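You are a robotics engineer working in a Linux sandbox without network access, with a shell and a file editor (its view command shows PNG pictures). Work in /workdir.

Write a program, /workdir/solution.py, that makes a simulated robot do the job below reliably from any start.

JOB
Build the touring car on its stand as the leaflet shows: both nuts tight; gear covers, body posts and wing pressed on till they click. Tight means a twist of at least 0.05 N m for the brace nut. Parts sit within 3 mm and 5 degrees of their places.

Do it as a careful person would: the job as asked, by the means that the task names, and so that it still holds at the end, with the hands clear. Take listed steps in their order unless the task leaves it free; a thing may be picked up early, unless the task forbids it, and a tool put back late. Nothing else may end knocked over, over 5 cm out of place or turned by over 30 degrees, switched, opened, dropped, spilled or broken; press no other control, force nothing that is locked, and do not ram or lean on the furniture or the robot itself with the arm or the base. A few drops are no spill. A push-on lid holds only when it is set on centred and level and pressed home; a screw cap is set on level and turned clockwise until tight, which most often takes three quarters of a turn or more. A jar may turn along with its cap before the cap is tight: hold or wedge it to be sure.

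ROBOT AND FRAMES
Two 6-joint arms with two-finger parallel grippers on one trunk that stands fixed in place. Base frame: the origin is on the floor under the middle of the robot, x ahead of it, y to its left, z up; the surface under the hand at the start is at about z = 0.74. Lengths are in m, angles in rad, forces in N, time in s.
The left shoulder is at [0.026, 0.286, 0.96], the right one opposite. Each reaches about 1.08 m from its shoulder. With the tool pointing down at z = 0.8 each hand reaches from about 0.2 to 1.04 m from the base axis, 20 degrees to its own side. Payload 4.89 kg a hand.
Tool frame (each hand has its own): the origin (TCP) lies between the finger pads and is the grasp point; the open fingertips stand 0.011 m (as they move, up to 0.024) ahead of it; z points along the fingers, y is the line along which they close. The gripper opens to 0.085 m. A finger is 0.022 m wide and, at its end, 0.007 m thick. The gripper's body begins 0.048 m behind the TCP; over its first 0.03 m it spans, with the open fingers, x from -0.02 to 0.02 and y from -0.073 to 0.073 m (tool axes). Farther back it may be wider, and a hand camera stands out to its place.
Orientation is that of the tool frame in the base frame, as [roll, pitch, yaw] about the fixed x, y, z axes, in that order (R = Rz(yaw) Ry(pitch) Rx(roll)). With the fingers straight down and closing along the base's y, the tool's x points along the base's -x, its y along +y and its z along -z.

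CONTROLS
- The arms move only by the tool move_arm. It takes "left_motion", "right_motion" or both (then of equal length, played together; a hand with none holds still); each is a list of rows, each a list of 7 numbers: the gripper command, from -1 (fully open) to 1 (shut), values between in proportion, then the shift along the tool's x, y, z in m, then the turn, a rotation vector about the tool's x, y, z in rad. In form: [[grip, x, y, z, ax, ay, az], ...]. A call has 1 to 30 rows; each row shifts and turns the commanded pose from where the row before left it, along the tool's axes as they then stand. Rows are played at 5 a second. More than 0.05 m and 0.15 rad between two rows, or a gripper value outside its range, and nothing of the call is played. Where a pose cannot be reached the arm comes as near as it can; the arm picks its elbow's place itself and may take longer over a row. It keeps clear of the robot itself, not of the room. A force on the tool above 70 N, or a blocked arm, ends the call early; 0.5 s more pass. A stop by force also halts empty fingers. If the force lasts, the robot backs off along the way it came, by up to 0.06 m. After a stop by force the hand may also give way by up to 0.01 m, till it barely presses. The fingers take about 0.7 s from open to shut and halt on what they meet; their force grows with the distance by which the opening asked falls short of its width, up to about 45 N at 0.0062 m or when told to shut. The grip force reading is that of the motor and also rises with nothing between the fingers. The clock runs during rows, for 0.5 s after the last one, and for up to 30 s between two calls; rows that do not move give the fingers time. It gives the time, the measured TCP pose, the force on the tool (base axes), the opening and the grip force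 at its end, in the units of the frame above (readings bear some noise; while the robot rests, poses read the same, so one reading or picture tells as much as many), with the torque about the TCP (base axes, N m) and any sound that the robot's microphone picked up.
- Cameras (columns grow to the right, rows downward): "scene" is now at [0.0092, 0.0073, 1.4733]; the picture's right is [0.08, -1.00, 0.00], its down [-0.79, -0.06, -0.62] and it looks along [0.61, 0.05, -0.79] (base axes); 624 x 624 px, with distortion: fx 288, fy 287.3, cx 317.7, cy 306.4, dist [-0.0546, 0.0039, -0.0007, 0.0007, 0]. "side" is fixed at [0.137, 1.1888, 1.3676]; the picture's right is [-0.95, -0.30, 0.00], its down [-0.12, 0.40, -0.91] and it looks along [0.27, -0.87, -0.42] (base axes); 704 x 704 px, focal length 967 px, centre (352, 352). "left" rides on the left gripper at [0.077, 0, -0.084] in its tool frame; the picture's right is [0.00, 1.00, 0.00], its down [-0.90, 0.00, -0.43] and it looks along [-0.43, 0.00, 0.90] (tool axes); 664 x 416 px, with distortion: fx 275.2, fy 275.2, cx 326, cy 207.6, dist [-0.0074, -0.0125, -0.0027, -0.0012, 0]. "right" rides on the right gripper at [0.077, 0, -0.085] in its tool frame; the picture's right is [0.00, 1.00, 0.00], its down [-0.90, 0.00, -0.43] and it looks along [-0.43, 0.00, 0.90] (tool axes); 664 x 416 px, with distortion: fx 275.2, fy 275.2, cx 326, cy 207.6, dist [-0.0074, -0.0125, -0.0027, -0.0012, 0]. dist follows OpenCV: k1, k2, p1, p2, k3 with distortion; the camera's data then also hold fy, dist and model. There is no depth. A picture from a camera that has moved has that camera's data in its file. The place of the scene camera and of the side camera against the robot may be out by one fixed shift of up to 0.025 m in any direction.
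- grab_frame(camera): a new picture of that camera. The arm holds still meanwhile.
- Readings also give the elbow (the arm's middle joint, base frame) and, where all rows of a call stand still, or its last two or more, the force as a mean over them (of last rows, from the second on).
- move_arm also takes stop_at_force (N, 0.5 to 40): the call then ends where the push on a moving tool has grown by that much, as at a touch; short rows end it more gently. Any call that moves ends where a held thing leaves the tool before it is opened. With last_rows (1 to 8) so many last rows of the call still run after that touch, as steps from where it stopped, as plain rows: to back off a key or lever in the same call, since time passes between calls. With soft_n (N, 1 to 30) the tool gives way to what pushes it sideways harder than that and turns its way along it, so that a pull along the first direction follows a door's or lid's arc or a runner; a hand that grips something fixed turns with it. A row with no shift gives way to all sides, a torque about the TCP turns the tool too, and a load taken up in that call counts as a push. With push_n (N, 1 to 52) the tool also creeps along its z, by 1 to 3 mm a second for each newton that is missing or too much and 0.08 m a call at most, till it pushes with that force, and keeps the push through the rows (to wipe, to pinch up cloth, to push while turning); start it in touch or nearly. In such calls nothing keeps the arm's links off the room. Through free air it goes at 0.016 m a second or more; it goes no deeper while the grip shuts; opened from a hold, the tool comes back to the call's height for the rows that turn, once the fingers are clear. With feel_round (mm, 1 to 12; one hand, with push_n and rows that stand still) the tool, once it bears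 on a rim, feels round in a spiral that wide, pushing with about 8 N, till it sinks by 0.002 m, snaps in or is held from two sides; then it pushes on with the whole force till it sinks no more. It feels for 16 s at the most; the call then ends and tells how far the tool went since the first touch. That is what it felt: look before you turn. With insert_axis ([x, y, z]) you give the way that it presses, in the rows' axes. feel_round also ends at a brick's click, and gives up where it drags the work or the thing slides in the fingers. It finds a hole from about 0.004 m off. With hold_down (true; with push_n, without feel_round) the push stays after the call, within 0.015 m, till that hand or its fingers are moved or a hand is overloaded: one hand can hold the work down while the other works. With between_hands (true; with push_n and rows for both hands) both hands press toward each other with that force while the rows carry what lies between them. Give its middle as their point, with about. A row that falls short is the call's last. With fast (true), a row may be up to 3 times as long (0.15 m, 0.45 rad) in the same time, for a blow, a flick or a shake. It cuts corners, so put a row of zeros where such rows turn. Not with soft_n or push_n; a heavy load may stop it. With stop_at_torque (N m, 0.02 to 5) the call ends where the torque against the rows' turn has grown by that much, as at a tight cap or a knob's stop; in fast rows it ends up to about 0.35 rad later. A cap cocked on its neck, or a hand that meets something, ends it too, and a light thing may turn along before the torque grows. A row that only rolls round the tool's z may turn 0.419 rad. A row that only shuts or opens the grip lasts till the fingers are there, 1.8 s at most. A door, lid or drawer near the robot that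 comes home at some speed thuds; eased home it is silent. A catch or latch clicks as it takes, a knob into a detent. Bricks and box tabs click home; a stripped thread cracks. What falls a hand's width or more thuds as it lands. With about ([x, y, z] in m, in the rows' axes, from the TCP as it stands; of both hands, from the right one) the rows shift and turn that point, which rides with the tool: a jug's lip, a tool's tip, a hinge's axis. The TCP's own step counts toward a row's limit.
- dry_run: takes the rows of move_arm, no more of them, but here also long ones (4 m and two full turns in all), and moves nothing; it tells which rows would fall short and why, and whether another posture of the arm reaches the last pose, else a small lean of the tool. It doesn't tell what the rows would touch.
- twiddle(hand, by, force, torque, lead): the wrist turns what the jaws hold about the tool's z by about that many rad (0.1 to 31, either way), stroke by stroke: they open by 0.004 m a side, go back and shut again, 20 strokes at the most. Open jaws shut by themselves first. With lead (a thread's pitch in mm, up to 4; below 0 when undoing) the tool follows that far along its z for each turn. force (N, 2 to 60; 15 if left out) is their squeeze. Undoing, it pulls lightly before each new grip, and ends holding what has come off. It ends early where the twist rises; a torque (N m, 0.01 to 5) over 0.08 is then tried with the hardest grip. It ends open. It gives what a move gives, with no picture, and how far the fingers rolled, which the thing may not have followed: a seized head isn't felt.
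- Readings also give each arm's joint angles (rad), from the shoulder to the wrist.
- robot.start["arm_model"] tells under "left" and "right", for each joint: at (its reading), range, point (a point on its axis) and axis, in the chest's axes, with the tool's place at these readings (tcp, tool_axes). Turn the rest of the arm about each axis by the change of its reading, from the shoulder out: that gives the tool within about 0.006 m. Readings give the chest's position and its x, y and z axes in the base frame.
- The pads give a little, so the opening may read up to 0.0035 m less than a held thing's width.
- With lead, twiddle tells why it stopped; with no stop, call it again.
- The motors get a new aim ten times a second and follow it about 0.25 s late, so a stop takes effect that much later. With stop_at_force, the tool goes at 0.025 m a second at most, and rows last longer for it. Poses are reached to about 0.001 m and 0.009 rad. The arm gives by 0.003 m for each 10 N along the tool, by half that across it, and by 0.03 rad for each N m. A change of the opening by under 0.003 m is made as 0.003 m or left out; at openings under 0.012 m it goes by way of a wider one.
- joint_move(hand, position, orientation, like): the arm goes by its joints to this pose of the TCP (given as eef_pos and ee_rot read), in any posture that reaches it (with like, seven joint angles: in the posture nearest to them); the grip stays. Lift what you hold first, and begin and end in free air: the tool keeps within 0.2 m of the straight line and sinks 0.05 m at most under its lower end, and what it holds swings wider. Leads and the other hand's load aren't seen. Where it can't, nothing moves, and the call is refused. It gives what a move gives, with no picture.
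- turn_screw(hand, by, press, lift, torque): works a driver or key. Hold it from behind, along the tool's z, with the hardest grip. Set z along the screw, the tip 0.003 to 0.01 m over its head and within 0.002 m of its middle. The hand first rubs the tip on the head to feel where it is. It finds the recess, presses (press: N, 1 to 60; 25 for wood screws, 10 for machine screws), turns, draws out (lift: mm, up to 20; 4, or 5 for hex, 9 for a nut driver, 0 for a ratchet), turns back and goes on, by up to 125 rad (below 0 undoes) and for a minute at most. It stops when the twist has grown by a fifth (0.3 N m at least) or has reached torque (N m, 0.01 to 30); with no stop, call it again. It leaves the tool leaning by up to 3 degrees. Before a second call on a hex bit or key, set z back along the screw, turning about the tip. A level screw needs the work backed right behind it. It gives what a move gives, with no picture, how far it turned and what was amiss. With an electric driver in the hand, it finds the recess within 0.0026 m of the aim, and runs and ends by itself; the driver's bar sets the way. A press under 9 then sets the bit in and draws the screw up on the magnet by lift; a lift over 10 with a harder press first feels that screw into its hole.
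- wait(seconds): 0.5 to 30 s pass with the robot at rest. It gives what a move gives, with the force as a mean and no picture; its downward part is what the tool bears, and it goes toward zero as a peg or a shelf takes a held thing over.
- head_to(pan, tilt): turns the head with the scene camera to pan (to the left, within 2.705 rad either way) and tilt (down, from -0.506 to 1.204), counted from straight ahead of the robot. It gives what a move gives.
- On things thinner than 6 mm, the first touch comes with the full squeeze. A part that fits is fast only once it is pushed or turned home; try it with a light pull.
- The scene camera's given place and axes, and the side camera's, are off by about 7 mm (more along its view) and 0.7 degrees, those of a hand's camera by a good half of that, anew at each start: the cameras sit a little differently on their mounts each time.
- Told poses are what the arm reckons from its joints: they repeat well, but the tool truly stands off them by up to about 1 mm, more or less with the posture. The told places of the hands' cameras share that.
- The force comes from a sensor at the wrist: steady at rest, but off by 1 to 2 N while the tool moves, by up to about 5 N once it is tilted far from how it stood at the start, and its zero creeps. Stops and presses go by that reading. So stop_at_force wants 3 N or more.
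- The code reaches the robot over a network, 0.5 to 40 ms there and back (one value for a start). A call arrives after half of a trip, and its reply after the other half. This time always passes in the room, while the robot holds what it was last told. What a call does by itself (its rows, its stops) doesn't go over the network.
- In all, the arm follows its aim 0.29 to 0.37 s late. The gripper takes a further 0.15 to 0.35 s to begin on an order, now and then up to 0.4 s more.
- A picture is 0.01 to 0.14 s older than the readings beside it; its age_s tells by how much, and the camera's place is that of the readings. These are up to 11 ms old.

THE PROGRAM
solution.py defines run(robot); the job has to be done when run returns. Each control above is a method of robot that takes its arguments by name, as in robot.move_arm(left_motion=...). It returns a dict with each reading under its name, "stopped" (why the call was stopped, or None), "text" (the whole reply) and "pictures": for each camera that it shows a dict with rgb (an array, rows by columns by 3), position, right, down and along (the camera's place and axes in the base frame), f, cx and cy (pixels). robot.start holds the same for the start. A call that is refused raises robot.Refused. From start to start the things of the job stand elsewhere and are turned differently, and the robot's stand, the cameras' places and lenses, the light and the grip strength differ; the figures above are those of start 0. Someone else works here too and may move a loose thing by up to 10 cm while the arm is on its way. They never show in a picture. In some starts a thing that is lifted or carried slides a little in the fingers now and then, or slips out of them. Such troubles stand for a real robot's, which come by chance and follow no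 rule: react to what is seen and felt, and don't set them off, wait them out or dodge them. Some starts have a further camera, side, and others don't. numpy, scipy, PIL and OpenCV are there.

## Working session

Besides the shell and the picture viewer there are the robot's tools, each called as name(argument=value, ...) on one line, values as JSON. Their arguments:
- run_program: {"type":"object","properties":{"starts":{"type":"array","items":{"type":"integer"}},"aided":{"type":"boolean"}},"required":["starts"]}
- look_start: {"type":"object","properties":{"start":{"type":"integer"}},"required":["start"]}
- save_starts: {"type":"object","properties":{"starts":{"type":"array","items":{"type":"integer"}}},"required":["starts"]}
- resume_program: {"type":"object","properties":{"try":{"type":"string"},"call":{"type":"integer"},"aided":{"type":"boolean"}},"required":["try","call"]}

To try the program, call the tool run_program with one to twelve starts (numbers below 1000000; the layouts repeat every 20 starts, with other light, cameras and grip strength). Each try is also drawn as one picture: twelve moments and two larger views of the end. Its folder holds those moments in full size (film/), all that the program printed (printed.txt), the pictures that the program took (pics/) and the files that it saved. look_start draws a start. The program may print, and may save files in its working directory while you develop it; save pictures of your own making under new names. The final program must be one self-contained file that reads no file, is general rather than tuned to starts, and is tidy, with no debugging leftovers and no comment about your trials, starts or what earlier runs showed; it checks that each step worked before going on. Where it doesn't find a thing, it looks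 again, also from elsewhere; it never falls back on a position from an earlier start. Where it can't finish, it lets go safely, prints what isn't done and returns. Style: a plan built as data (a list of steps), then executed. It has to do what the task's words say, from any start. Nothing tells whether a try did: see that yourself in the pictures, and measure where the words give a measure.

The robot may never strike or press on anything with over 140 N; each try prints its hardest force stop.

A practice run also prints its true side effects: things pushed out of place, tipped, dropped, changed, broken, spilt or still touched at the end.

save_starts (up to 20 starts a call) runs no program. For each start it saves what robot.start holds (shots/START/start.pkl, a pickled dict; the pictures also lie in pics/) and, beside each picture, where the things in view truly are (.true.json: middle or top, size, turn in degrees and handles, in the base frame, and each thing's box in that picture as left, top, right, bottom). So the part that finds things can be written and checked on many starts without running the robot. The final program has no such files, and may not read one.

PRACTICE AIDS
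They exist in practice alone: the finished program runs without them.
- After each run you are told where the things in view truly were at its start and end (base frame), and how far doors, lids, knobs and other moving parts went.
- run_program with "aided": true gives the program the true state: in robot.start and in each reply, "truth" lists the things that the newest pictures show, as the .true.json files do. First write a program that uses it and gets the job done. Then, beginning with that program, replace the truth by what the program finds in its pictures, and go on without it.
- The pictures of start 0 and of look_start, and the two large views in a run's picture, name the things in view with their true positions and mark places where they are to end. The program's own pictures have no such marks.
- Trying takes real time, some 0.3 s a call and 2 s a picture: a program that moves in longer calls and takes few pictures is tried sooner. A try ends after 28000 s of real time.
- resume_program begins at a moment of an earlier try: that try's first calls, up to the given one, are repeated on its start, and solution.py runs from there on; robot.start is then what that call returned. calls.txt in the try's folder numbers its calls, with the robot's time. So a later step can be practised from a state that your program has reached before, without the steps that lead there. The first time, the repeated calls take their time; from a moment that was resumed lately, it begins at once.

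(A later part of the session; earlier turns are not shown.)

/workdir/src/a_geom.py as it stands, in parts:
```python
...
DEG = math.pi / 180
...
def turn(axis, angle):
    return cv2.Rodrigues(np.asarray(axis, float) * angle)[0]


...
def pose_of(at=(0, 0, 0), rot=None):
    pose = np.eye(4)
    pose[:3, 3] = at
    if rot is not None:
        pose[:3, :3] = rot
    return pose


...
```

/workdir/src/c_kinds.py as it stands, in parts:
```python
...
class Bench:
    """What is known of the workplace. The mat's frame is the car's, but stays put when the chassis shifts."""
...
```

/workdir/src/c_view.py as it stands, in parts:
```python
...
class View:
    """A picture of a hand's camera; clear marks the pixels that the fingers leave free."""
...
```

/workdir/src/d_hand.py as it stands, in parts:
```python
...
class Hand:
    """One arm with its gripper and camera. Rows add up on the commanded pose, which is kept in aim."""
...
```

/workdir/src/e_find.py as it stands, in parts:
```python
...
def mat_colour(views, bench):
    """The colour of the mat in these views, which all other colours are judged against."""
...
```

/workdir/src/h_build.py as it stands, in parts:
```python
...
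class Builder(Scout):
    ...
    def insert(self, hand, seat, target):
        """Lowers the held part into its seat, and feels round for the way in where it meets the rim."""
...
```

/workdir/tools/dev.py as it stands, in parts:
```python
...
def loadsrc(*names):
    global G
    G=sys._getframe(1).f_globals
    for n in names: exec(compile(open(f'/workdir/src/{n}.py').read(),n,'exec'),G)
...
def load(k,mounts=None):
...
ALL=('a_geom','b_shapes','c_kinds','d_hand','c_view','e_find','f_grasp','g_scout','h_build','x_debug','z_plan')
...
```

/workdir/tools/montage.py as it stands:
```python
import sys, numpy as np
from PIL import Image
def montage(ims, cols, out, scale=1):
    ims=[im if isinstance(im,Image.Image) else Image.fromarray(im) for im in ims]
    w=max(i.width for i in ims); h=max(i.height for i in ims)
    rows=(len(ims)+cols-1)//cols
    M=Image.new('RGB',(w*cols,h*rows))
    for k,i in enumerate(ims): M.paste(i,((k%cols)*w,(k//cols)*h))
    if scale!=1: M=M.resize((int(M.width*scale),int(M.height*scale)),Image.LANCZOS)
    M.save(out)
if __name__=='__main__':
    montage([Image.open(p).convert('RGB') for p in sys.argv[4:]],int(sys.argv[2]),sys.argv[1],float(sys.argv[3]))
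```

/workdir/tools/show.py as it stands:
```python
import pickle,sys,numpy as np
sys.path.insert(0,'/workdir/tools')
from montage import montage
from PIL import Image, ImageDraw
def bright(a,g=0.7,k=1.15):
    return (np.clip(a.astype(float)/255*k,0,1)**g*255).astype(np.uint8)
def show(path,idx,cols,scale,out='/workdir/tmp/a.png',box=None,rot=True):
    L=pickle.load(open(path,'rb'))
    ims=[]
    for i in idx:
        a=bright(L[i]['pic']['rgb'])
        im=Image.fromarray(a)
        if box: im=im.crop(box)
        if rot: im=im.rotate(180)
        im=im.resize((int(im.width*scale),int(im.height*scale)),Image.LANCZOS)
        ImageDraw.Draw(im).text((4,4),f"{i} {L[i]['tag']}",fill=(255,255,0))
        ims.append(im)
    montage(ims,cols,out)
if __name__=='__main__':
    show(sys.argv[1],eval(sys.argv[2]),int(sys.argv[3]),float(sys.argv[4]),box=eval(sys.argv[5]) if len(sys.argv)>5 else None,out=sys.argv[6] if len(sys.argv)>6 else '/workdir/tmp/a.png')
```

run_program(starts=[203,205,208,210,211,214,215,217,218,202,212,213], aided=true)

```text
start 203: the program ran to its end; ended at 26 s after 12 calls; force stops 0; side effects: none; picture: runs/019_start203/film.png
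truly, at the start (base frame, m): drive battery middle [0.615, 0.316, 0.757], turned -10.0 degrees; battery brace middle [0.619, 0.15, 0.754], turned 177.0 degrees; receiver middle [0.779, -0.083, 0.756], turned 56.0 degrees; steering servo middle [0.749, 0.016, 0.764], turned -17.0 degrees; speed control middle [0.616, 0.006, 0.758], turned 30.0 degrees; drive motor middle [0.634, -0.091, 0.765], turned -90.0 degrees; wheel axle middle [0.832, 0.283, 0.778], turned -90.0 degrees; wheel axle middle [0.832, -0.201, 0.778], turned -90.0 degrees; drive shaft middle [0.634, -0.226, 0.769], turned -90.0 degrees; top deck middle [0.702, 0.042, 0.762], turned -90.0 degrees; foam bumper middle [0.72, 0.306, 0.756], turned -177.0 degrees; brace nut middle [0.811, 0.42, 0.746], turned 109.0 degrees; brace nut middle [0.667, -0.358, 0.746], turned -82.0 degrees; gear cover middle [0.663, 0.421, 0.752], turned -168.0 degrees; gear cover middle [0.872, -0.375, 0.747], turned -119.0 degrees; body post middle [0.775, -0.371, 0.746], turned 63.0 degrees
truly, at the end (base frame, m): drive battery middle [0.615, 0.316, 0.757], turned -10.0 degrees; battery brace middle [0.619, 0.15, 0.754], turned 177.0 degrees; receiver middle [0.779, -0.083, 0.756], turned 56.0 degrees; steering servo middle [0.749, 0.016, 0.764], turned -17.0 degrees; speed control middle [0.616, 0.006, 0.758], turned 30.0 degrees; drive motor middle [0.634, -0.091, 0.765], turned -90.0 degrees; wheel axle middle [0.832, 0.283, 0.778], turned -90.0 degrees; wheel axle middle [0.832, -0.201, 0.778], turned -90.0 degrees; drive shaft middle [0.634, -0.226, 0.769], turned -90.0 degrees; top deck middle [0.702, 0.042, 0.762], turned -90.0 degrees; foam bumper middle [0.72, 0.306, 0.756], turned -177.0 degrees; brace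 nut middle [0.811, 0.42, 0.746], turned 109.0 degrees; brace nut middle [0.667, -0.358, 0.746], turned -82.0 degrees; gear cover middle [0.663, 0.421, 0.752], turned -168.0 degrees; gear cover middle [0.872, -0.375, 0.747], turned -119.0 degrees; body post middle [0.939, 0.403, 0.746], turned 180.0 degrees
Stopped: the chassis is not to be found. Not done: battery, battery brace, brace nuts, speed control, steering servo, receiver, motor, axles, drive shaft, gear covers, top deck, body posts, wing, bumper.

start 205: the program ran to its end; ended at 1967 s after 802 calls; force stops 0; side effects: none; picture: runs/019_start205/film.png
truly, at the start (base frame, m): drive battery middle [0.568, 0.204, 0.757], turned 178.0 degrees; battery brace middle [0.477, 0.103, 0.754], turned -141.0 degrees; receiver middle [0.617, 0.001, 0.756], turned -169.0 degrees; steering servo middle [0.485, -0.099, 0.764], turned -90.0 degrees; speed control middle [0.502, -0.174, 0.758], turned 116.0 degrees; drive motor middle [0.484, -0.241, 0.765], turned -90.0 degrees; wheel axle middle [0.682, 0.133, 0.778], turned -90.0 degrees; wheel axle middle [0.682, -0.351, 0.778], turned -90.0 degrees; drive shaft middle [0.484, -0.376, 0.769], turned -90.0 degrees; top deck middle [0.552, -0.108, 0.762], turned -90.0 degrees; foam bumper middle [0.549, 0.124, 0.756], turned 0.0 degrees; brace nut middle [0.573, 0.246, 0.754], turned -95.0 degrees; brace nut middle [0.732, -0.469, 0.754], turned -164.0 degrees; gear cover middle [0.649, 0.247, 0.755], turned -60.0 degrees; gear cover middle [0.65, -0.507, 0.747], turned 131.0 degrees; body post middle [0.704, 0.266, 0.746], turned -90.0 degrees
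truly, at the end (base frame, m): drive battery middle [0.647, -0.122, 0.782], turned 91.0 degrees; battery brace middle [0.648, -0.122, 0.797], turned 91.0 degrees; receiver middle [0.647, -0.051, 0.781], turned -89.0 degrees; steering servo middle [0.714, -0.046, 0.787], turned -88.0 degrees; speed control middle [0.715, -0.089, 0.78], turned 91.0 degrees; drive motor middle [0.71, -0.141, 0.79], turned -89.0 degrees; wheel axle middle [0.681, -0.007, 0.791], turned -90.0 degrees; wheel axle middle [0.685, -0.207, 0.791], turned -89.0 degrees; drive shaft middle [0.683, -0.106, 0.791], turned -89.0 degrees; top deck middle [0.683, -0.107, 0.819], turned 91.0 degrees; foam bumper middle [0.679, 0.048, 0.78], turned -89.0 degrees; brace nut middle [0.647, -0.075, 0.802], turned 91.0 degrees; brace nut middle [0.649, -0.167, 0.802], turned 15.0 degrees; gear cover middle [0.681, -0.007, 0.803], turned -89.0 degrees; gear cover middle [0.685, -0.206, 0.803], turned 91.0 degrees; body post middle [0.681, 0.024, 0.832], turned -78.0 degrees
The car is built.

start 208: the program ran to its end; ended at 1946 s after 806 calls; force stops 0; side effects: none; picture: runs/019_start208/film.png
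truly, at the start (base frame, m): drive battery middle [0.523, 0.293, 0.757], turned 0.0 degrees; battery brace middle [0.509, 0.255, 0.754], turned -179.0 degrees; receiver middle [0.652, 0.121, 0.756], turned -28.0 degrees; steering servo middle [0.538, 0.0, 0.764], turned -143.0 degrees; speed control middle [0.648, 0.191, 0.758], turned 88.0 degrees; drive motor middle [0.534, -0.091, 0.765], turned -90.0 degrees; wheel axle middle [0.732, 0.283, 0.778], turned -90.0 degrees; wheel axle middle [0.732, -0.201, 0.778], turned -90.0 degrees; drive shaft middle [0.534, -0.226, 0.769], turned -90.0 degrees; top deck middle [0.602, 0.042, 0.762], turned -90.0 degrees; foam bumper middle [0.6, 0.274, 0.756], turned 0.0 degrees; brace nut middle [0.518, 0.405, 0.754], turned -108.0 degrees; brace nut middle [0.683, -0.356, 0.746], turned -36.0 degrees; gear cover middle [0.578, 0.382, 0.755], turned -71.0 degrees; gear cover middle [0.649, -0.29, 0.755], turned 135.0 degrees; body post middle [0.826, 0.378, 0.754], turned 50.0 degrees
truly, at the end (base frame, m): drive battery middle [0.698, 0.029, 0.779], turned -90.0 degrees; battery brace middle [0.697, 0.028, 0.795], turned 90.0 degrees; receiver middle [0.697, 0.098, 0.778], turned 89.0 degrees; steering servo middle [0.765, 0.102, 0.786], turned -89.0 degrees; speed control middle [0.765, 0.06, 0.78], turned 90.0 degrees; drive motor middle [0.759, 0.007, 0.79], turned -90.0 degrees; wheel axle middle [0.733, 0.142, 0.79], turned -90.0 degrees; wheel axle middle [0.733, -0.058, 0.79], turned -90.0 degrees; drive shaft middle [0.732, 0.043, 0.79], turned -90.0 degrees; top deck middle [0.733, 0.042, 0.817], turned 90.0 degrees; foam bumper middle [0.732, 0.197, 0.778], turned -89.0 degrees; brace nut middle [0.697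, 0.074, 0.799], turned -72.0 degrees; brace nut middle [0.697, -0.018, 0.799], turned 164.0 degrees; gear cover middle [0.732, 0.142, 0.801], turned -90.0 degrees; gear cover middle [0.732, -0.058, 0.801], turned 90.0 degrees; body post middle [0.732, 0.173, 0.83], turned -49.0 degrees
Trying again: the right arm did not get where it was sent.
The car is built.

start 210: the program ran to its end; ended at 2134 s after 870 calls; force stops 0; side effects: none; picture: runs/019_start210/film.png
truly, at the start (base frame, m): drive battery middle [0.585, 0.232, 0.757], turned -90.0 degrees; battery brace middle [0.587, 0.037, 0.759], turned 74.0 degrees; receiver middle [0.69, -0.038, 0.756], turned -10.0 degrees; steering servo middle [0.702, 0.065, 0.764], turned 173.0 degrees; speed control middle [0.576, -0.064, 0.758], turned 82.0 degrees; drive motor middle [0.584, -0.191, 0.765], turned -90.0 degrees; wheel axle middle [0.782, 0.183, 0.778], turned -90.0 degrees; wheel axle middle [0.782, -0.301, 0.778], turned -90.0 degrees; drive shaft middle [0.584, -0.326, 0.769], turned -90.0 degrees; top deck middle [0.652, -0.058, 0.762], turned -90.0 degrees; foam bumper middle [0.682, 0.26, 0.756], turned 112.0 degrees; brace nut middle [0.521, 0.149, 0.746], turned 50.0 degrees; brace nut middle [0.796, -0.476, 0.746], turned 147.0 degrees; gear cover middle [0.891, 0.309, 0.751], turned 82.0 degrees; gear cover middle [0.727, -0.483, 0.747], turned -88.0 degrees; body post middle [0.715, 0.326, 0.747], turned -17.0 degrees
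truly, at the end (base frame, m): drive battery middle [0.747, -0.074, 0.779], turned 90.0 degrees; battery brace middle [0.747, -0.074, 0.795], turned -90.0 degrees; receiver middle [0.746, -0.004, 0.778], turned 91.0 degrees; steering servo middle [0.814, 0.0, 0.786], turned -90.0 degrees; speed control middle [0.814, -0.043, 0.78], turned 90.0 degrees; drive motor middle [0.81, -0.094, 0.79], turned -90.0 degrees; wheel axle middle [0.781, 0.04, 0.79], turned -90.0 degrees; wheel axle middle [0.783, -0.16, 0.79], turned -90.0 degrees; drive shaft middle [0.782, -0.059, 0.79], turned -90.0 degrees; top deck middle [0.782, -0.059, 0.817], turned 90.0 degrees; foam bumper middle [0.78, 0.095, 0.778], turned -89.0 degrees; brace nut middle [0.747, -0.028, 0.799], turned 85.0 degrees; brace nut middle [0.747, -0.12, 0.799], turned -43.0 degrees; gear cover middle [0.781, 0.041, 0.801], turned 91.0 degrees; gear cover middle [0.783, -0.159, 0.801], turned 91.0 degrees; body post middle [0.781, 0.072, 0.83], turned 145.0 degrees
Trying again: the servo does not go into its seat.
Trying again: the motor does not go into its seat.
Trying again: the right arm did not get where it was sent.
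The car is built.

start 211: the program ran to its end; ended at 2037 s after 875 calls; force stops 0; side effects: none; picture: runs/019_start211/film.png
truly, at the start (base frame, m): drive battery middle [0.572, 0.353, 0.757], turned -143.0 degrees; battery brace middle [0.565, 0.208, 0.754], turned 152.0 degrees; receiver middle [0.691, 0.156, 0.756], turned -18.0 degrees; steering servo middle [0.551, 0.009, 0.764], turned 57.0 degrees; speed control middle [0.603, -0.015, 0.758], turned -91.0 degrees; drive motor middle [0.584, -0.091, 0.765], turned -90.0 degrees; wheel axle middle [0.782, 0.283, 0.778], turned -90.0 degrees; wheel axle middle [0.782, -0.201, 0.778], turned -90.0 degrees; drive shaft middle [0.584, -0.226, 0.769], turned -90.0 degrees; top deck middle [0.652, 0.042, 0.762], turned -90.0 degrees; foam bumper middle [0.65, 0.274, 0.756], turned 0.0 degrees; brace nut middle [0.891, 0.409, 0.746], turned -102.0 degrees; brace nut middle [0.65, -0.264, 0.754], turned -25.0 degrees; gear cover middle [0.832, 0.364, 0.755], turned -90.0 degrees; gear cover middle [0.761, -0.306, 0.755], turned -172.0 degrees; body post middle [0.545, 0.415, 0.749], turned 11.0 degrees
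truly, at the end (base frame, m): drive battery middle [0.747, 0.027, 0.779], turned -90.0 degrees; battery brace middle [0.747, 0.026, 0.795], turned 91.0 degrees; receiver middle [0.747, 0.097, 0.778], turned 90.0 degrees; steering servo middle [0.815, 0.1, 0.786], turned -90.0 degrees; speed control middle [0.814, 0.057, 0.78], turned 90.0 degrees; drive motor middle [0.808, 0.006, 0.79], turned -90.0 degrees; wheel axle middle [0.782, 0.14, 0.79], turned -90.0 degrees; wheel axle middle [0.781, -0.06, 0.79], turned -90.0 degrees; drive shaft middle [0.782, 0.04, 0.79], turned -90.0 degrees; top deck middle [0.782, 0.04, 0.817], turned 90.0 degrees; foam bumper middle [0.782, 0.194, 0.778], turned -91.0 degrees; brace nut middle [0.747, -0.02, 0.799], turned 82.0 degrees; brace nut middle [0.747, 0.072, 0.799], turned 66.0 degrees; gear cover middle [0.782, 0.14, 0.801], turned -90.0 degrees; gear cover middle [0.782, -0.06, 0.801], turned 90.0 degrees; body post middle [0.782, 0.171, 0.83], turned -101.0 degrees
Trying again: the left arm did not get where it was sent.
Trying again: the nut is no longer where it was.
Trying again: the bumper does not go into its seat.
The car is built.

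start 214: the program ran to its end; ended at 3289 s after 1506 calls; force stops 0; side effects: none; picture: runs/019_start214/film.png
truly, at the start (base frame, m): drive battery middle [0.535, 0.182, 0.757], turned -90.0 degrees; battery brace middle [0.557, 0.036, 0.758], turned 106.0 degrees; receiver middle [0.653, -0.195, 0.756], turned 100.0 degrees; steering servo middle [0.518, -0.15, 0.764], turned 26.0 degrees; speed control middle [0.64, 0.037, 0.758], turned -82.0 degrees; drive motor middle [0.534, -0.241, 0.765], turned -90.0 degrees; wheel axle middle [0.732, 0.132, 0.778], turned -90.0 degrees; wheel axle middle [0.687, -0.338, 0.778], turned 89.0 degrees; drive shaft middle [0.534, -0.376, 0.769], turned -90.0 degrees; top deck middle [0.602, -0.108, 0.762], turned -90.0 degrees; foam bumper middle [0.59, 0.165, 0.756], turned 161.0 degrees; brace nut middle [0.584, 0.247, 0.754], turned -143.0 degrees; brace nut middle [0.706, -0.531, 0.746], turned 2.0 degrees; gear cover middle [0.768, 0.255, 0.755], turned -38.0 degrees; gear cover middle [0.77, -0.529, 0.747], turned 152.0 degrees; body post middle [0.472, 0.256, 0.746], turned -154.0 degrees
truly, at the end (base frame, m): drive battery middle [0.696, -0.122, 0.779], turned 89.0 degrees; battery brace middle [0.697, -0.122, 0.795], turned -91.0 degrees; receiver middle [0.698, -0.052, 0.778], turned 89.0 degrees; steering servo middle [0.765, -0.049, 0.786], turned -91.0 degrees; speed control middle [0.765, -0.091, 0.78], turned -91.0 degrees; drive motor middle [0.759, -0.143, 0.79], turned -91.0 degrees; wheel axle middle [0.733, -0.007, 0.79], turned -91.0 degrees; wheel axle middle [0.731, -0.207, 0.79], turned 89.0 degrees; drive shaft middle [0.732, -0.108, 0.79], turned -91.0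 degrees; top deck middle [0.732, -0.108, 0.817], turned 89.0 degrees; foam bumper middle [0.59, 0.165, 0.756], turned 161.0 degrees; brace nut middle [0.697, -0.075, 0.799], turned 42.0 degrees; brace nut middle [0.696, -0.167, 0.799], turned -173.0 degrees; gear cover middle [0.733, -0.008, 0.801], turned -90.0 degrees; gear cover middle [0.731, -0.208, 0.801], turned 89.0 degrees; body post middle [0.734, 0.023, 0.83], turned -72.0 degrees
Trying again: the servo does not go into its seat.
Trying again: the axle slipped out of the fingers.
Trying again: the shaft slipped out of the fingers.
Trying again: the cover slipped out of the fingers.
Trying again: the cover does not go into its seat.
Trying again: the cover does not go into its seat.
Trying again: the deck does not go into its seat.
Trying again: the left arm did not get where it was sent.
Trying again: the post is no longer where it was.
Trying again: the post is no longer where it was.
Trying again: the post is no longer where it was.
Trying again: the post slipped out of the fingers.
Trying again: the wing is not in its seat.
Trying again: the fingers met something at the wing.
Stopped: it has failed too often. Not done: wing, bumper.

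start 215: the program ran to its end; ended at 1772 s after 699 calls; force stops 0; side effects: tourer deck is still touched; picture: runs/019_start215/film.png
truly, at the start (base frame, m): drive battery middle [0.561, 0.277, 0.757], turned 13.0 degrees; battery brace middle [0.585, 0.157, 0.762], turned -90.0 degrees; receiver middle [0.821, 0.121, 0.756], turned 92.0 degrees; steering servo middle [0.692, -0.046, 0.764], turned -18.0 degrees; speed control middle [0.614, -0.044, 0.758], turned 87.0 degrees; drive motor middle [0.584, -0.141, 0.765], turned -90.0 degrees; wheel axle middle [0.782, 0.233, 0.778], turned -90.0 degrees; wheel axle middle [0.782, -0.251, 0.778], turned -90.0 degrees; drive shaft middle [0.584, -0.276, 0.769], turned -90.0 degrees; top deck middle [0.652, -0.008, 0.762], turned -90.0 degrees; foam bumper middle [0.65, 0.224, 0.756], turned 0.0 degrees; brace nut middle [0.857, 0.337, 0.754], turned -83.0 degrees; brace nut middle [0.801, -0.384, 0.746], turned -56.0 degrees; gear cover middle [0.796, 0.313, 0.755], turned -148.0 degrees; gear cover middle [0.667, -0.423, 0.747], turned -104.0 degrees; body post middle [0.671, 0.335, 0.754], turned -20.0 degrees
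truly, at the end (base frame, m): drive battery middle [0.748, -0.021, 0.779], turned -90.0 degrees; battery brace middle [0.747, -0.022, 0.795], turned 90.0 degrees; receiver middle [0.748, 0.048, 0.778], turned 90.0 degrees; steering servo middle [0.815, 0.051, 0.786], turned -90.0 degrees; speed control middle [0.815, 0.009, 0.78], turned 90.0 degrees; drive motor middle [0.809, -0.043, 0.79], turned -90.0 degrees; wheel axle middle [0.783, 0.092, 0.79], turned -91.0 degrees; wheel axle middle [0.781, -0.109, 0.79], turned -90.0 degrees; drive shaft middle [0.782, -0.009, 0.79], turned -90.0 degrees; top deck middle [0.42, -0.6, 1.056], turned 180.0 degrees; foam bumper middle [0.65, 0.224, 0.756], turned 0.0 degrees; brace nut middle [0.747, 0.024, 0.799], turned -21.0 degrees; brace nut middle [0.747, -0.068, 0.799], turned -56.0 degrees; gear cover middle [0.783, 0.092, 0.801], turned -90.0 degrees; gear cover middle [0.782, -0.108, 0.801], turned 90.0 degrees; body post middle [0.67, 0.336, 0.754], turned -20.0 degrees
Trying again: the left arm did not get where it was sent.
Trying again: the right arm did not get where it was sent.
Trying again: the right hand met something on its way down.
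Trying again: the deck does not go into its seat.
Stopped: there is no place to lay the deck down. Not done: top deck, body posts, wing, bumper.
The hands could not be taken clear: there is no place to lay the deck down.

start 217: the program ran to its end; ended at 2351 s after 997 calls; force stops 0; side effects: none; picture: runs/019_start217/film.png
truly, at the start (base frame, m): drive battery middle [0.647, 0.355, 0.757], turned 10.0 degrees; battery brace middle [0.517, 0.215, 0.76], turned -114.0 degrees; receiver middle [0.662, -0.074, 0.756], turned -99.0 degrees; steering servo middle [0.535, 0.05, 0.764], turned -90.0 degrees; speed control middle [0.535, -0.01, 0.758], turned -90.0 degrees; drive motor middle [0.534, -0.091, 0.765], turned -90.0 degrees; wheel axle middle [0.732, 0.283, 0.778], turned -90.0 degrees; wheel axle middle [0.732, -0.201, 0.778], turned -90.0 degrees; drive shaft middle [0.534, -0.226, 0.769], turned -90.0 degrees; top deck middle [0.602, 0.042, 0.762], turned -90.0 degrees; foam bumper middle [0.52, 0.308, 0.756], turned 101.0 degrees; brace nut middle [0.658, 0.42, 0.746], turned 32.0 degrees; brace nut middle [0.782, -0.316, 0.754], turned -147.0 degrees; gear cover middle [0.782, 0.364, 0.755], turned -90.0 degrees; gear cover middle [0.693, -0.356, 0.747], turned -158.0 degrees; body post middle [0.721, 0.407, 0.754], turned 142.0 degrees
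truly, at the end (base frame, m): drive battery middle [0.698, 0.028, 0.78], turned -92.0 degrees; battery brace middle [0.696, 0.028, 0.795], turned 88.0 degrees; receiver middle [0.7, 0.097, 0.778], turned 88.0 degrees; steering servo middle [0.767, 0.098, 0.789], turned -92.0 degrees; speed control middle [0.766, 0.056, 0.783], turned -92.0 degrees; drive motor middle [0.758, 0.005, 0.792], turned -92.0 degrees; wheel axle middle [0.737, 0.14, 0.791], turned -92.0 degrees; wheel axle middle [0.728, -0.059, 0.791], turned -92.0 degrees; drive shaft middle [0.732, 0.04, 0.791], turned -92.0 degrees; top deck middle [0.731, 0.04, 0.819], turned 88.0 degrees; foam bumper middle [0.739, 0.195, 0.78], turned -92.0 degrees; brace nut middle [0.698, 0.074, 0.799], turned -45.0 degrees; brace nut middle [0.695, -0.018, 0.799], turned 58.0 degrees; gear cover middle [0.736, 0.14, 0.803], turned -92.0 degrees; gear cover middle [0.728, -0.06, 0.803], turned 88.0 degrees; body post middle [0.736, 0.171, 0.832], turned -84.0 degrees
Trying again: the right arm did not get where it was sent.
Trying again: the left arm did not get where it was sent.
Trying again: the fingers did not close well on the post.
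Trying again: the bumper does not go into its seat.
Trying again: the bumper does not go into its seat.
Trying again: the bumper does not go into its seat.
The car is built.

start 218: the program ran to its end; ended at 2619 s after 1161 calls; force stops 0; side effects: none; picture: runs/019_start218/film.png
truly, at the start (base frame, m): drive battery middle [0.435, 0.382, 0.757], turned -90.0 degrees; battery brace middle [0.411, 0.232, 0.754], turned 53.0 degrees; receiver middle [0.588, -0.068, 0.756], turned -49.0 degrees; steering servo middle [0.546, 0.14, 0.764], turned -103.0 degrees; speed control middle [0.435, 0.04, 0.758], turned -90.0 degrees; drive motor middle [0.434, -0.041, 0.765], turned -90.0 degrees; wheel axle middle [0.632, 0.333, 0.778], turned -90.0 degrees; wheel axle middle [0.632, -0.151, 0.778], turned -90.0 degrees; drive shaft middle [0.434, -0.176, 0.769], turned -90.0 degrees; top deck middle [0.502, 0.092, 0.762], turned -90.0 degrees; foam bumper middle [0.5, 0.324, 0.756], turned 0.0 degrees; brace nut middle [0.387, 0.465, 0.746], turned 73.0 degrees; brace nut middle [0.677, -0.318, 0.746], turned -128.0 degrees; gear cover middle [0.642, 0.433, 0.755], turned 53.0 degrees; gear cover middle [0.472, -0.309, 0.747], turned -7.0 degrees; body post middle [0.541, 0.438, 0.754], turned 101.0 degrees
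truly, at the end (base frame, m): drive battery middle [0.597, 0.076, 0.779], turned 90.0 degrees; battery brace middle [0.598, 0.076, 0.795], turned 90.0 degrees; receiver middle [0.597, 0.147, 0.778], turned 90.0 degrees; steering servo middle [0.665, 0.151, 0.786], turned -90.0 degrees; speed control middle [0.665, 0.109, 0.78], turned -90.0 degrees; drive motor middle [0.659, 0.056, 0.79], turned -89.0 degrees; wheel axle middle [0.631, 0.191, 0.79], turned -90.0 degrees; wheel axle middle [0.633, -0.009, 0.79], turned -90.0 degrees; drive shaft middle [0.633, 0.091, 0.79], turned -90.0 degrees; top deck middle [0.633, 0.091, 0.817], turned 90.0 degrees; foam bumper middle [0.5, 0.324, 0.756], turned 0.0 degrees; brace nut middle [0.597, 0.123, 0.799], turned 49.0 degrees; brace nut middle [0.598, 0.031, 0.799], turned 82.0 degrees; gear cover middle [0.632, 0.191, 0.801], turned 90.0 degrees; gear cover middle [0.633, -0.009, 0.801], turned -90.0 degrees; body post middle [0.632, 0.222, 0.83], turned 103.0 degrees
Trying again: the left arm did not get where it was sent.
Trying again: the left arm did not get where it was sent.
Trying again: the wing does not go into its seat.
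Trying again: the fingers met something at the wing.
Trying again: the fingers met something at the wing.
Stopped: it has failed too often. Not done: wing, bumper.

start 202: the program ran to its end; ended at 2752 s after 1238 calls; force stops 0; side effects: none; picture: runs/019_start202/film.png
truly, at the start (base frame, m): drive battery middle [0.414, 0.398, 0.757], turned -30.0 degrees; battery brace middle [0.405, 0.254, 0.754], turned 93.0 degrees; receiver middle [0.561, 0.254, 0.756], turned 45.0 degrees; steering servo middle [0.416, 0.118, 0.764], turned -172.0 degrees; speed control middle [0.549, 0.174, 0.758], turned -98.0 degrees; drive motor middle [0.42, 0.01, 0.762], turned 83.0 degrees; wheel axle middle [0.632, 0.332, 0.778], turned -90.0 degrees; wheel axle middle [0.596, -0.143, 0.778], turned -75.0 degrees; drive shaft middle [0.434, -0.176, 0.769], turned -90.0 degrees; top deck middle [0.502, 0.092, 0.762], turned -90.0 degrees; foam bumper middle [0.5, 0.324, 0.756], turned 0.0 degrees; brace nut middle [0.45, 0.472, 0.748], turned 15.0 degrees; brace nut middle [0.675, -0.322, 0.746], turned 162.0 degrees; gear cover middle [0.731, 0.439, 0.752], turned 104.0 degrees; gear cover middle [0.573, -0.327, 0.747], turned -31.0 degrees; body post middle [0.574, 0.421, 0.754], turned 140.0 degrees
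truly, at the end (base frame, m): drive battery middle [0.598, 0.077, 0.779], turned -91.0 degrees; battery brace middle [0.597, 0.077, 0.795], turned 90.0 degrees; receiver middle [0.598, 0.147, 0.778], turned 89.0 degrees; steering servo middle [0.665, 0.15, 0.786], turned -91.0 degrees; speed control middle [0.665, 0.107, 0.78], turned -91.0 degrees; drive motor middle [0.659, 0.055, 0.79], turned -91.0 degrees; wheel axle middle [0.633, 0.19, 0.79], turned -91.0 degrees; wheel axle middle [0.632, -0.01, 0.79], turned 90.0 degrees; drive shaft middle [0.632, 0.091, 0.79], turned -90.0 degrees; top deck middle [0.632, 0.09, 0.817], turned -91.0 degrees; foam bumper middle [0.5, 0.324, 0.756], turned 0.0 degrees; brace nut middle [0.598, 0.123, 0.799], turned 35.0 degrees; brace nut middle [0.597, 0.031, 0.799], turned 8.0 degrees; gear cover middle [0.633, 0.19, 0.801], turned 89.0 degrees; gear cover middle [0.631, -0.01, 0.801], turned -90.0 degrees; body post middle [0.633, 0.221, 0.83], turned 72.0 degrees
Trying again: the battery does not go into its seat.
Trying again: the nut is no longer where it was.
Trying again: the nut slipped out of the fingers.
Trying again: the left arm did not get where it was sent.
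Trying again: the axle slipped out of the fingers.
Trying again: the right hand met something on its way down.
Trying again: the deck does not go into its seat.
Trying again: the wing slipped out of the fingers.
Trying again: the fingers met something at the wing.
Trying again: the fingers met something at the wing.
Trying again: the fingers met something at the wing.
Trying again: the fingers met something at the wing.
Trying again: the fingers met something at the wing.
Stopped: it has failed too often. Not done: wing, bumper.

start 212: the program ran to its end; ended at 2032 s after 856 calls; force stops 0; side effects: none; picture: runs/019_start212/film.png
truly, at the start (base frame, m): drive battery middle [0.435, 0.282, 0.757], turned -90.0 degrees; battery brace middle [0.407, 0.181, 0.754], turned -70.0 degrees; receiver middle [0.565, 0.095, 0.756], turned 35.0 degrees; steering servo middle [0.462, -0.109, 0.764], turned 27.0 degrees; speed control middle [0.544, 0.035, 0.758], turned -175.0 degrees; drive motor middle [0.437, -0.045, 0.762], turned 4.0 degrees; wheel axle middle [0.632, 0.233, 0.778], turned -90.0 degrees; wheel axle middle [0.632, -0.251, 0.778], turned -90.0 degrees; drive shaft middle [0.434, -0.276, 0.769], turned -90.0 degrees; top deck middle [0.502, -0.008, 0.762], turned -90.0 degrees; foam bumper middle [0.721, 0.063, 0.756], turned -162.0 degrees; brace nut middle [0.634, 0.346, 0.754], turned -43.0 degrees; brace nut middle [0.648, -0.417, 0.746], turned 161.0 degrees; gear cover middle [0.702, 0.346, 0.755], turned -65.0 degrees; gear cover middle [0.515, -0.387, 0.751], turned -179.0 degrees; body post middle [0.537, 0.33, 0.754], turned 55.0 degrees
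truly, at the end (base frame, m): drive battery middle [0.597, -0.023, 0.779], turned 91.0 degrees; battery brace middle [0.598, -0.024, 0.795], turned -89.0 degrees; receiver middle [0.596, 0.047, 0.778], turned -89.0 degrees; steering servo middle [0.664, 0.051, 0.786], turned -89.0 degrees; speed control middle [0.664, 0.009, 0.78], turned -89.0 degrees; drive motor middle [0.659, -0.044, 0.79], turned -89.0 degrees; wheel axle middle [0.631, 0.091, 0.79], turned -89.0 degrees; wheel axle middle [0.634, -0.109, 0.79], turned -89.0 degrees; drive shaft middle [0.632, -0.009, 0.79], turned -89.0 degrees; top deck middle [0.632, -0.009, 0.817], turned 91.0 degrees; foam bumper middle [0.63, 0.146, 0.778], turned -89.0 degrees; brace nut middle [0.597, 0.023, 0.799], turned 145.0 degrees; brace nut middle [0.598, -0.069, 0.799], turned -101.0 degrees; gear cover middle [0.631, 0.091, 0.801], turned -89.0 degrees; gear cover middle [0.633, -0.109, 0.801], turned 91.0 degrees; body post middle [0.63, 0.122, 0.83], turned 57.0 degrees
Trying again: the control is no longer where it was.
Trying again: the left arm did not get where it was sent.
Trying again: the right arm did not get where it was sent.
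The car is built.

start 213: the program ran to its end; ended at 2109 s after 894 calls; force stops 0; side effects: none; picture: runs/019_start213/film.png
truly, at the start (base frame, m): drive battery middle [0.535, 0.332, 0.757], turned -90.0 degrees; battery brace middle [0.535, 0.207, 0.762], turned -90.0 degrees; receiver middle [0.745, 0.218, 0.756], turned 157.0 degrees; steering servo middle [0.507, 0.053, 0.764], turned 114.0 degrees; speed control middle [0.562, 0.055, 0.758], turned 7.0 degrees; drive motor middle [0.534, -0.091, 0.765], turned -90.0 degrees; wheel axle middle [0.732, 0.283, 0.778], turned -90.0 degrees; wheel axle middle [0.732, -0.201, 0.778], turned -90.0 degrees; drive shaft middle [0.534, -0.226, 0.769], turned -90.0 degrees; top deck middle [0.602, 0.042, 0.762], turned -90.0 degrees; foam bumper middle [0.599, 0.274, 0.756], turned 0.0 degrees; brace nut middle [0.77, 0.444, 0.746], turned 173.0 degrees; brace nut middle [0.787, -0.357, 0.746], turned -7.0 degrees; gear cover middle [0.835, 0.391, 0.752], turned 74.0 degrees; gear cover middle [0.723, -0.269, 0.755], turned -2.0 degrees; body post middle [0.465, 0.2, 0.747], turned 43.0 degrees
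truly, at the end (base frame, m): drive battery middle [0.697, 0.028, 0.779], turned 91.0 degrees; battery brace middle [0.697, 0.028, 0.795], turned 91.0 degrees; receiver middle [0.696, 0.099, 0.778], turned 90.0 degrees; steering servo middle [0.764, 0.102, 0.786], turned -89.0 degrees; speed control middle [0.765, 0.06, 0.78], turned 91.0 degrees; drive motor middle [0.759, 0.008, 0.79], turned -89.0 degrees; wheel axle middle [0.731, 0.143, 0.79], turned -89.0 degrees; wheel axle middle [0.734, -0.058, 0.79], turned -89.0 degrees; drive shaft middle [0.732, 0.042, 0.79], turned -89.0 degrees; top deck middle [0.732, 0.043, 0.817], turned 91.0 degrees; foam bumper middle [0.73, 0.197, 0.778], turned -88.0 degrees; brace nut middle [0.697, 0.074, 0.799], turned 4.0 degrees; brace nut middle [0.698, -0.018, 0.799], turned -151.0 degrees; gear cover middle [0.731, 0.143, 0.801], turned 91.0 degrees; gear cover middle [0.733, -0.057, 0.801], turned -89.0 degrees; body post middle [0.731, 0.174, 0.83], turned 144.0 degrees
Trying again: the left arm did not get where it was sent.
Trying again: the nut is no longer where it was.
The car is built.
```

```bash
cd /workdir; cat runs/019_start203/notes.txt; grep -h "short by" runs/019_*/notes.txt | cut -c1-150 | head -60
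```

```text
   3     5 chassis 0.35 [486.2 -202.4 748.0] 112.5
   5     9 chassis 0.27 [853.7 -181.9 748.0] 124.1
   7    14 chassis 0.35 [560.0 -411.6 748.0] 109.7
   9    16 chassis 0.25 [837.3 36.4 748.0] -90.0
  11    20 chassis 0.35 [825.6 -990.0 748.0] -133.1
  11    20 !! Stopped: the chassis is not to be found. Not done: battery, battery brace, brace nuts, speed control, steering servo, receiver, motor, axles, drive shaft, gear covers, top deck, body posts, wing, bumper.
  11    20 cpu 7.01 real 31.2
  12    26 cpu 7.05 real 36.5
 317   952     short by [-2.1 -1.2 -4.6] (621.5 1088.3 -1.00)
 318   953     short by [-2.2 -1.2 -4.6] (621.5 1088.3 -1.00)
 459  1222     short by [-1.5 2.1 -4.3] (609.3 1113.5 -0.36)
 255   848     short by [0.9 -0.8 -4.9] (770.1 1122.2 -0.13)
 288   918     short by [-4.0 2.3 2.2] (669.0 1106.2 -0.46)
 289   920     short by [-4.0 2.3 2.2] (669.0 1106.2 -0.46)
 367  1107     short by [1.0 3.0 -3.9] (562.2 1112.3 0.50)
 368  1109     short by [1.1 3.0 -3.9] (562.2 1112.3 0.50)
  81   199     short by [-1.6 -1.1 -5.6] (783.6 1107.9 -0.19)
  82   201     short by [-1.6 -1.0 -5.5] (783.6 1107.9 -0.19)
 254   828     short by [2.1 -4.5 -2.4] (417.9 1099.2 -0.02)
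 311   958     short by [6.6 1.0 -1.7] (457.2 1322.0 0.80)
 312   959     short by [6.6 1.0 -1.5] (457.2 1322.0 0.80)
 693  1722     short by [1.8 -2.3 -4.4] (550.5 1126.7 1.80)
 694  1724     short by [1.8 -2.4 -4.4] (550.5 1126.7 1.80)
  89   216     short by [1.2 2.2 -4.8] (622.7 1109.7 -0.11)
  90   218     short by [1.2 2.2 -4.6] (622.7 1109.7 -0.11)
 878  2124     short by [5.8 2.9 -2.8] (233.8 1018.4 -0.09)
 879  2126     short by [5.9 2.8 -2.8] (233.8 1018.4 -0.09)
 422  1211     short by [0.9 -0.9 -4.9] (799.4 1087.1 1.03)
 423  1213     short by [1.0 -0.8 -4.9] (799.4 1087.1 1.03)
 459  1276     short by [-5.1 0.3 -2.5] (711.8 1079.6 -1.23)
 460  1277     short by [-5.1 0.2 -2.6] (711.8 1079.6 -1.23)
 417  1179     short by [0.9 -3.8 -4.8] (799.3 1114.8 0.26)
 418  1180     short by [0.8 -3.7 -4.4] (799.3 1114.8 0.26)
 557  1465     short by [6.9 -0.7 -2.6] (773.0 1110.4 0.12)
 558  1467     short by [7.0 -0.9 -2.5] (773.0 1110.4 0.12)
 258   838     short by [1.8 1.1 -5.2] (409.2 1050.1 -0.93)
 259   840     short by [1.8 1.1 -5.2] (409.2 1050.1 -0.93)
 613  1551     short by [2.8 -2.9 -3.6] (306.7 1022.9 1.41)
 614  1552     short by [2.9 -2.9 -3.6] (306.7 1022.9 1.41)
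```

```bash
cd /workdir && ls runs/019_start203/pics; python tools/montage.py tmp/a.png 3 0.8 $(ls runs/019_start203/pics/*left.png | tail -6); tail -n 2 runs/019_*/notes.txt | grep cpu
```

```text
000_left.json
000_left.png
000_right.json
000_right.png
000_scene.json
000_scene.png
000_side.json
000_side.png
004_left.json
004_left.png
006_left.json
006_left.png
009_left.json
009_left.png
011_left.json
011_left.png
014_left.json
014_left.png
1228  2729 cpu 219.7 real 4559.7
1238  2752 cpu 220.0 real 4589.4
  11    20 cpu 7.01 real 31.2
  12    26 cpu 7.05 real 36.5
 794  1943 cpu 143.7 real 3356.6
 802  1967 cpu 143.9 real 3384.0
 798  1925 cpu 131.6 real 3513.2
 806  1946 cpu 131.8 real 3544.7
 861  2110 cpu 137.3 real 3992.7
 870  2134 cpu 137.6 real 4022.0
 867  2015 cpu 140.6 real 3358.2
 875  2037 cpu 140.9 real 3380.7
 848  2011 cpu 156.1 real 3423.1
 856  2032 cpu 156.4 real 3451.3
 886  2087 cpu 149.5 real 3314.3
 894  2109 cpu 149.8 real 3340.7
1496  3264 cpu 238.7 real 6101.9
1506  3289 cpu 239.1 real 6133.2
 699  1772 cpu 131.8 real 3287.2
 989  2328 cpu 162.2 real 4178.8
 997  2351 cpu 162.5 real 4209.6
1150  2591 cpu 194.6 real 4261.7
1161  2619 cpu 195.0 real 4294.1
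```

View /workdir/tmp/a.png

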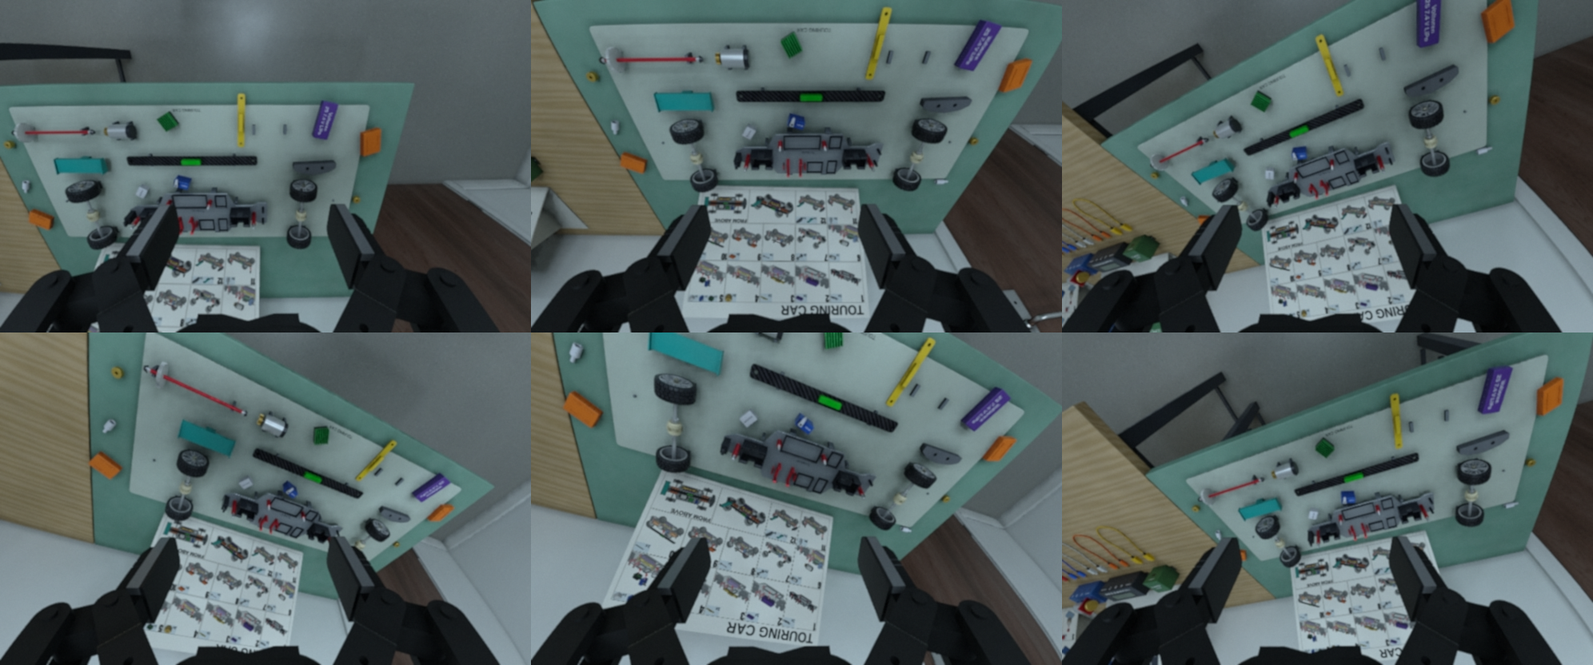

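```bash
cd /workdir && grep -h " chassis " runs/01[3-9]_*/notes.txt | grep -v Stopped | cut -c1-100
```

```text
   3     5 chassis 0.60 [629.9 -3.3 748.0] -90.0
   3     6 chassis 0.40 [634.5 93.5 748.0] -90.0
   3     4 chassis 0.40 [723.4 -108.7 748.0] -90.0
   3     6 chassis 0.71 [633.7 90.3 748.0] -89.0
   3     4 chassis 0.40 [682.6 -58.1 748.0] -90.0
   3     5 chassis 0.54 [831.8 -108.0 748.0] -89.0
   3     6 chassis 0.61 [825.4 -2.5 748.0] -90.0
   3     4 chassis 0.59 [632.7 -6.1 748.0] -90.0
   3     5 chassis 0.36 [738.7 42.1 748.0] -90.0
   3     4 chassis 0.51 [681.8 -114.7 748.0] -90.8
   3     5 chassis 0.54 [685.7 38.1 748.0] -90.0
   3     5 chassis 0.60 [829.8 -108.5 748.0] -89.0
   3     6 chassis 0.62 [726.2 42.3 748.0] -90.0
   3     3 chassis 0.63 [731.1 -107.7 748.0] -91.0
   3     5 chassis 0.60 [829.8 -108.5 748.0] -89.0
   3     6 chassis 0.61 [726.0 40.9 748.0] -90.0
   3     7 chassis 0.72 [630.5 90.7 748.0] -90.0
   3     5 chassis 0.35 [486.2 -202.4 748.0] 112.5
   5     9 chassis 0.27 [853.7 -181.9 748.0] 124.1
   7    14 chassis 0.35 [560.0 -411.6 748.0] 109.7
   9    16 chassis 0.25 [837.3 36.4 748.0] -90.0
  11    20 chassis 0.35 [825.6 -990.0 748.0] -133.1
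   3     4 chassis 0.56 [684.8 -109.8 748.0] -90.0
   3     6 chassis 0.48 [733.8 39.8 748.0] -90.0
   3     4 chassis 0.37 [779.8 -58.2 748.0] -90.0
   3     6 chassis 0.62 [789.0 45.3 748.0] -90.0
   3     4 chassis 0.63 [642.6 -9.8 748.0] -90.0
   3     6 chassis 0.46 [734.7 41.8 748.0] -90.0
   3     4 chassis 0.54 [733.7 -110.0 748.0] -91.0
   3     5 chassis 0.63 [783.0 -6.7 748.0] -90.0
   3     6 chassis 0.40 [727.5 39.5 748.0] -90.0
   3     6 chassis 0.71 [633.1 96.5 748.0] -90.0
```

```bash
cd /workdir && cat runs/019_start203/pics/004_left.json | head -c 700; echo; cat > tmp/c1.py <<'E'
import sys,glob,json; sys.path.insert(0,'/workdir/tools')
from dev import *
loadsrc(*ALL)
C={}
for ks,c in (((0,2,18),(632,92)),((1,14),(732,-108)),((3,),(832,42)),((4,12),(632,-8)),((5,16),(682,-108)),((6,),(682,-58)),((7,),(832,-108)),((8,13,17),(732,42)),((9,),(832,-8)),((10,),(782,-58)),((11,),(782,42)),((15,),(782,-8)),((19,),(682,42))):
    for k in ks: C[k]=np.array([*c,748.])
def lookouts():
    for d in sorted(glob.glob('runs/01[69]_*')):
        try: start=pickle.load(open(d+'/log.pkl','rb'))['start']
        except Exception as e: continue
        class R: pass
        R.start=start; k=int(d.split('start')[1])
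        files=sorted(f for f in glob.glob(d+'/pics/*left.png') if '/000_' not in f)
        for f in files[:5 if k==203 else 1]:
            j=json.load(open(f[:-4]+'.json')); j['rgb']=np.array(Image.open(f).convert('RGB'))
            yield k,Hand(R,'left'),j,pose_of(C[k%20],turn(Z,-90*DEG))
if __name__=='__main__':
  for k,h,j,car in lookouts():
    v=View(j,h); m=mat_colour([v],Bench(car)); print(k,m, np.log(m/m[1]).round(2))
E
OMP_NUM_THREADS=1 python tmp/c1.py
```

```text
{"position": [0.5403, -0.0003, 1.1563], "right": [-0.0016, 1.0, -0.0003], "down": [0.7672, 0.0014, 0.6415], "along": [0.6415, 0.0008, -0.7672], "f": 275.2, "cx": 326.0, "cy": 207.6, "fy": 275.2, "dist": [-0.0074, -0.0125, -0.0027, -0.0012, 0], "model": "radial", "age_s": 0.067}
100 [120.37 133.   126.95] [-0.1   0.   -0.05]
101 [143.14 154.   146.34] [-0.07  0.   -0.05]
102 [153.  153.  139.5] [ 0.    0.   -0.09]
106 [133.92 143.   137.18] [-0.07  0.   -0.04]
107 [152. 152. 138.] [ 0.   0.  -0.1]
109 [136.6  143.   133.04] [-0.05  0.   -0.07]
112 [123.32 127.   115.06] [-0.03  0.   -0.1 ]
113 [130.34 127.   114.48] [ 0.03  0.   -0.1 ]
116 [170.48 179.   157.56] [-0.05  0.   -0.13]
119 [116.67 120.   107.84] [-0.03  0.   -0.11]
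202 [113.12 118.   107.79] [-0.04  0.   -0.09]
203 [101.61 120.   120.81] [-0.17  0.    0.01]
203 [101.61 120.   120.  ] [-0.17  0.    0.  ]
203 [106.83 126.   126.78] [-0.17  0.    0.01]
203 [108.5  128.   128.84] [-0.17  0.    0.01]
203 [109.43 129.   129.88] [-0.16  0.    0.01]
205 [136.99 138.   121.97] [-0.01  0.   -0.12]
208 [124.31 133.   124.36] [-0.07  0.   -0.07]
210 [130.92 142.   135.98] [-0.08  0.   -0.04]
211 [162.12 169.   157.5 ] [-0.04  0.   -0.07]
212 [145.04 148.   133.12] [-0.02  0.   -0.11]
213 [155.98 164.   159.23] [-0.05  0.   -0.03]
214 [145.05 152.   135.22] [-0.05  0.   -0.12]
215 [146.15 149.   136.8 ] [-0.02  0.   -0.09]
217 [154.4  164.   157.44] [-0.06  0.   -0.04]
218 [127.   132.   123.15] [-0.04  0.   -0.07]
```

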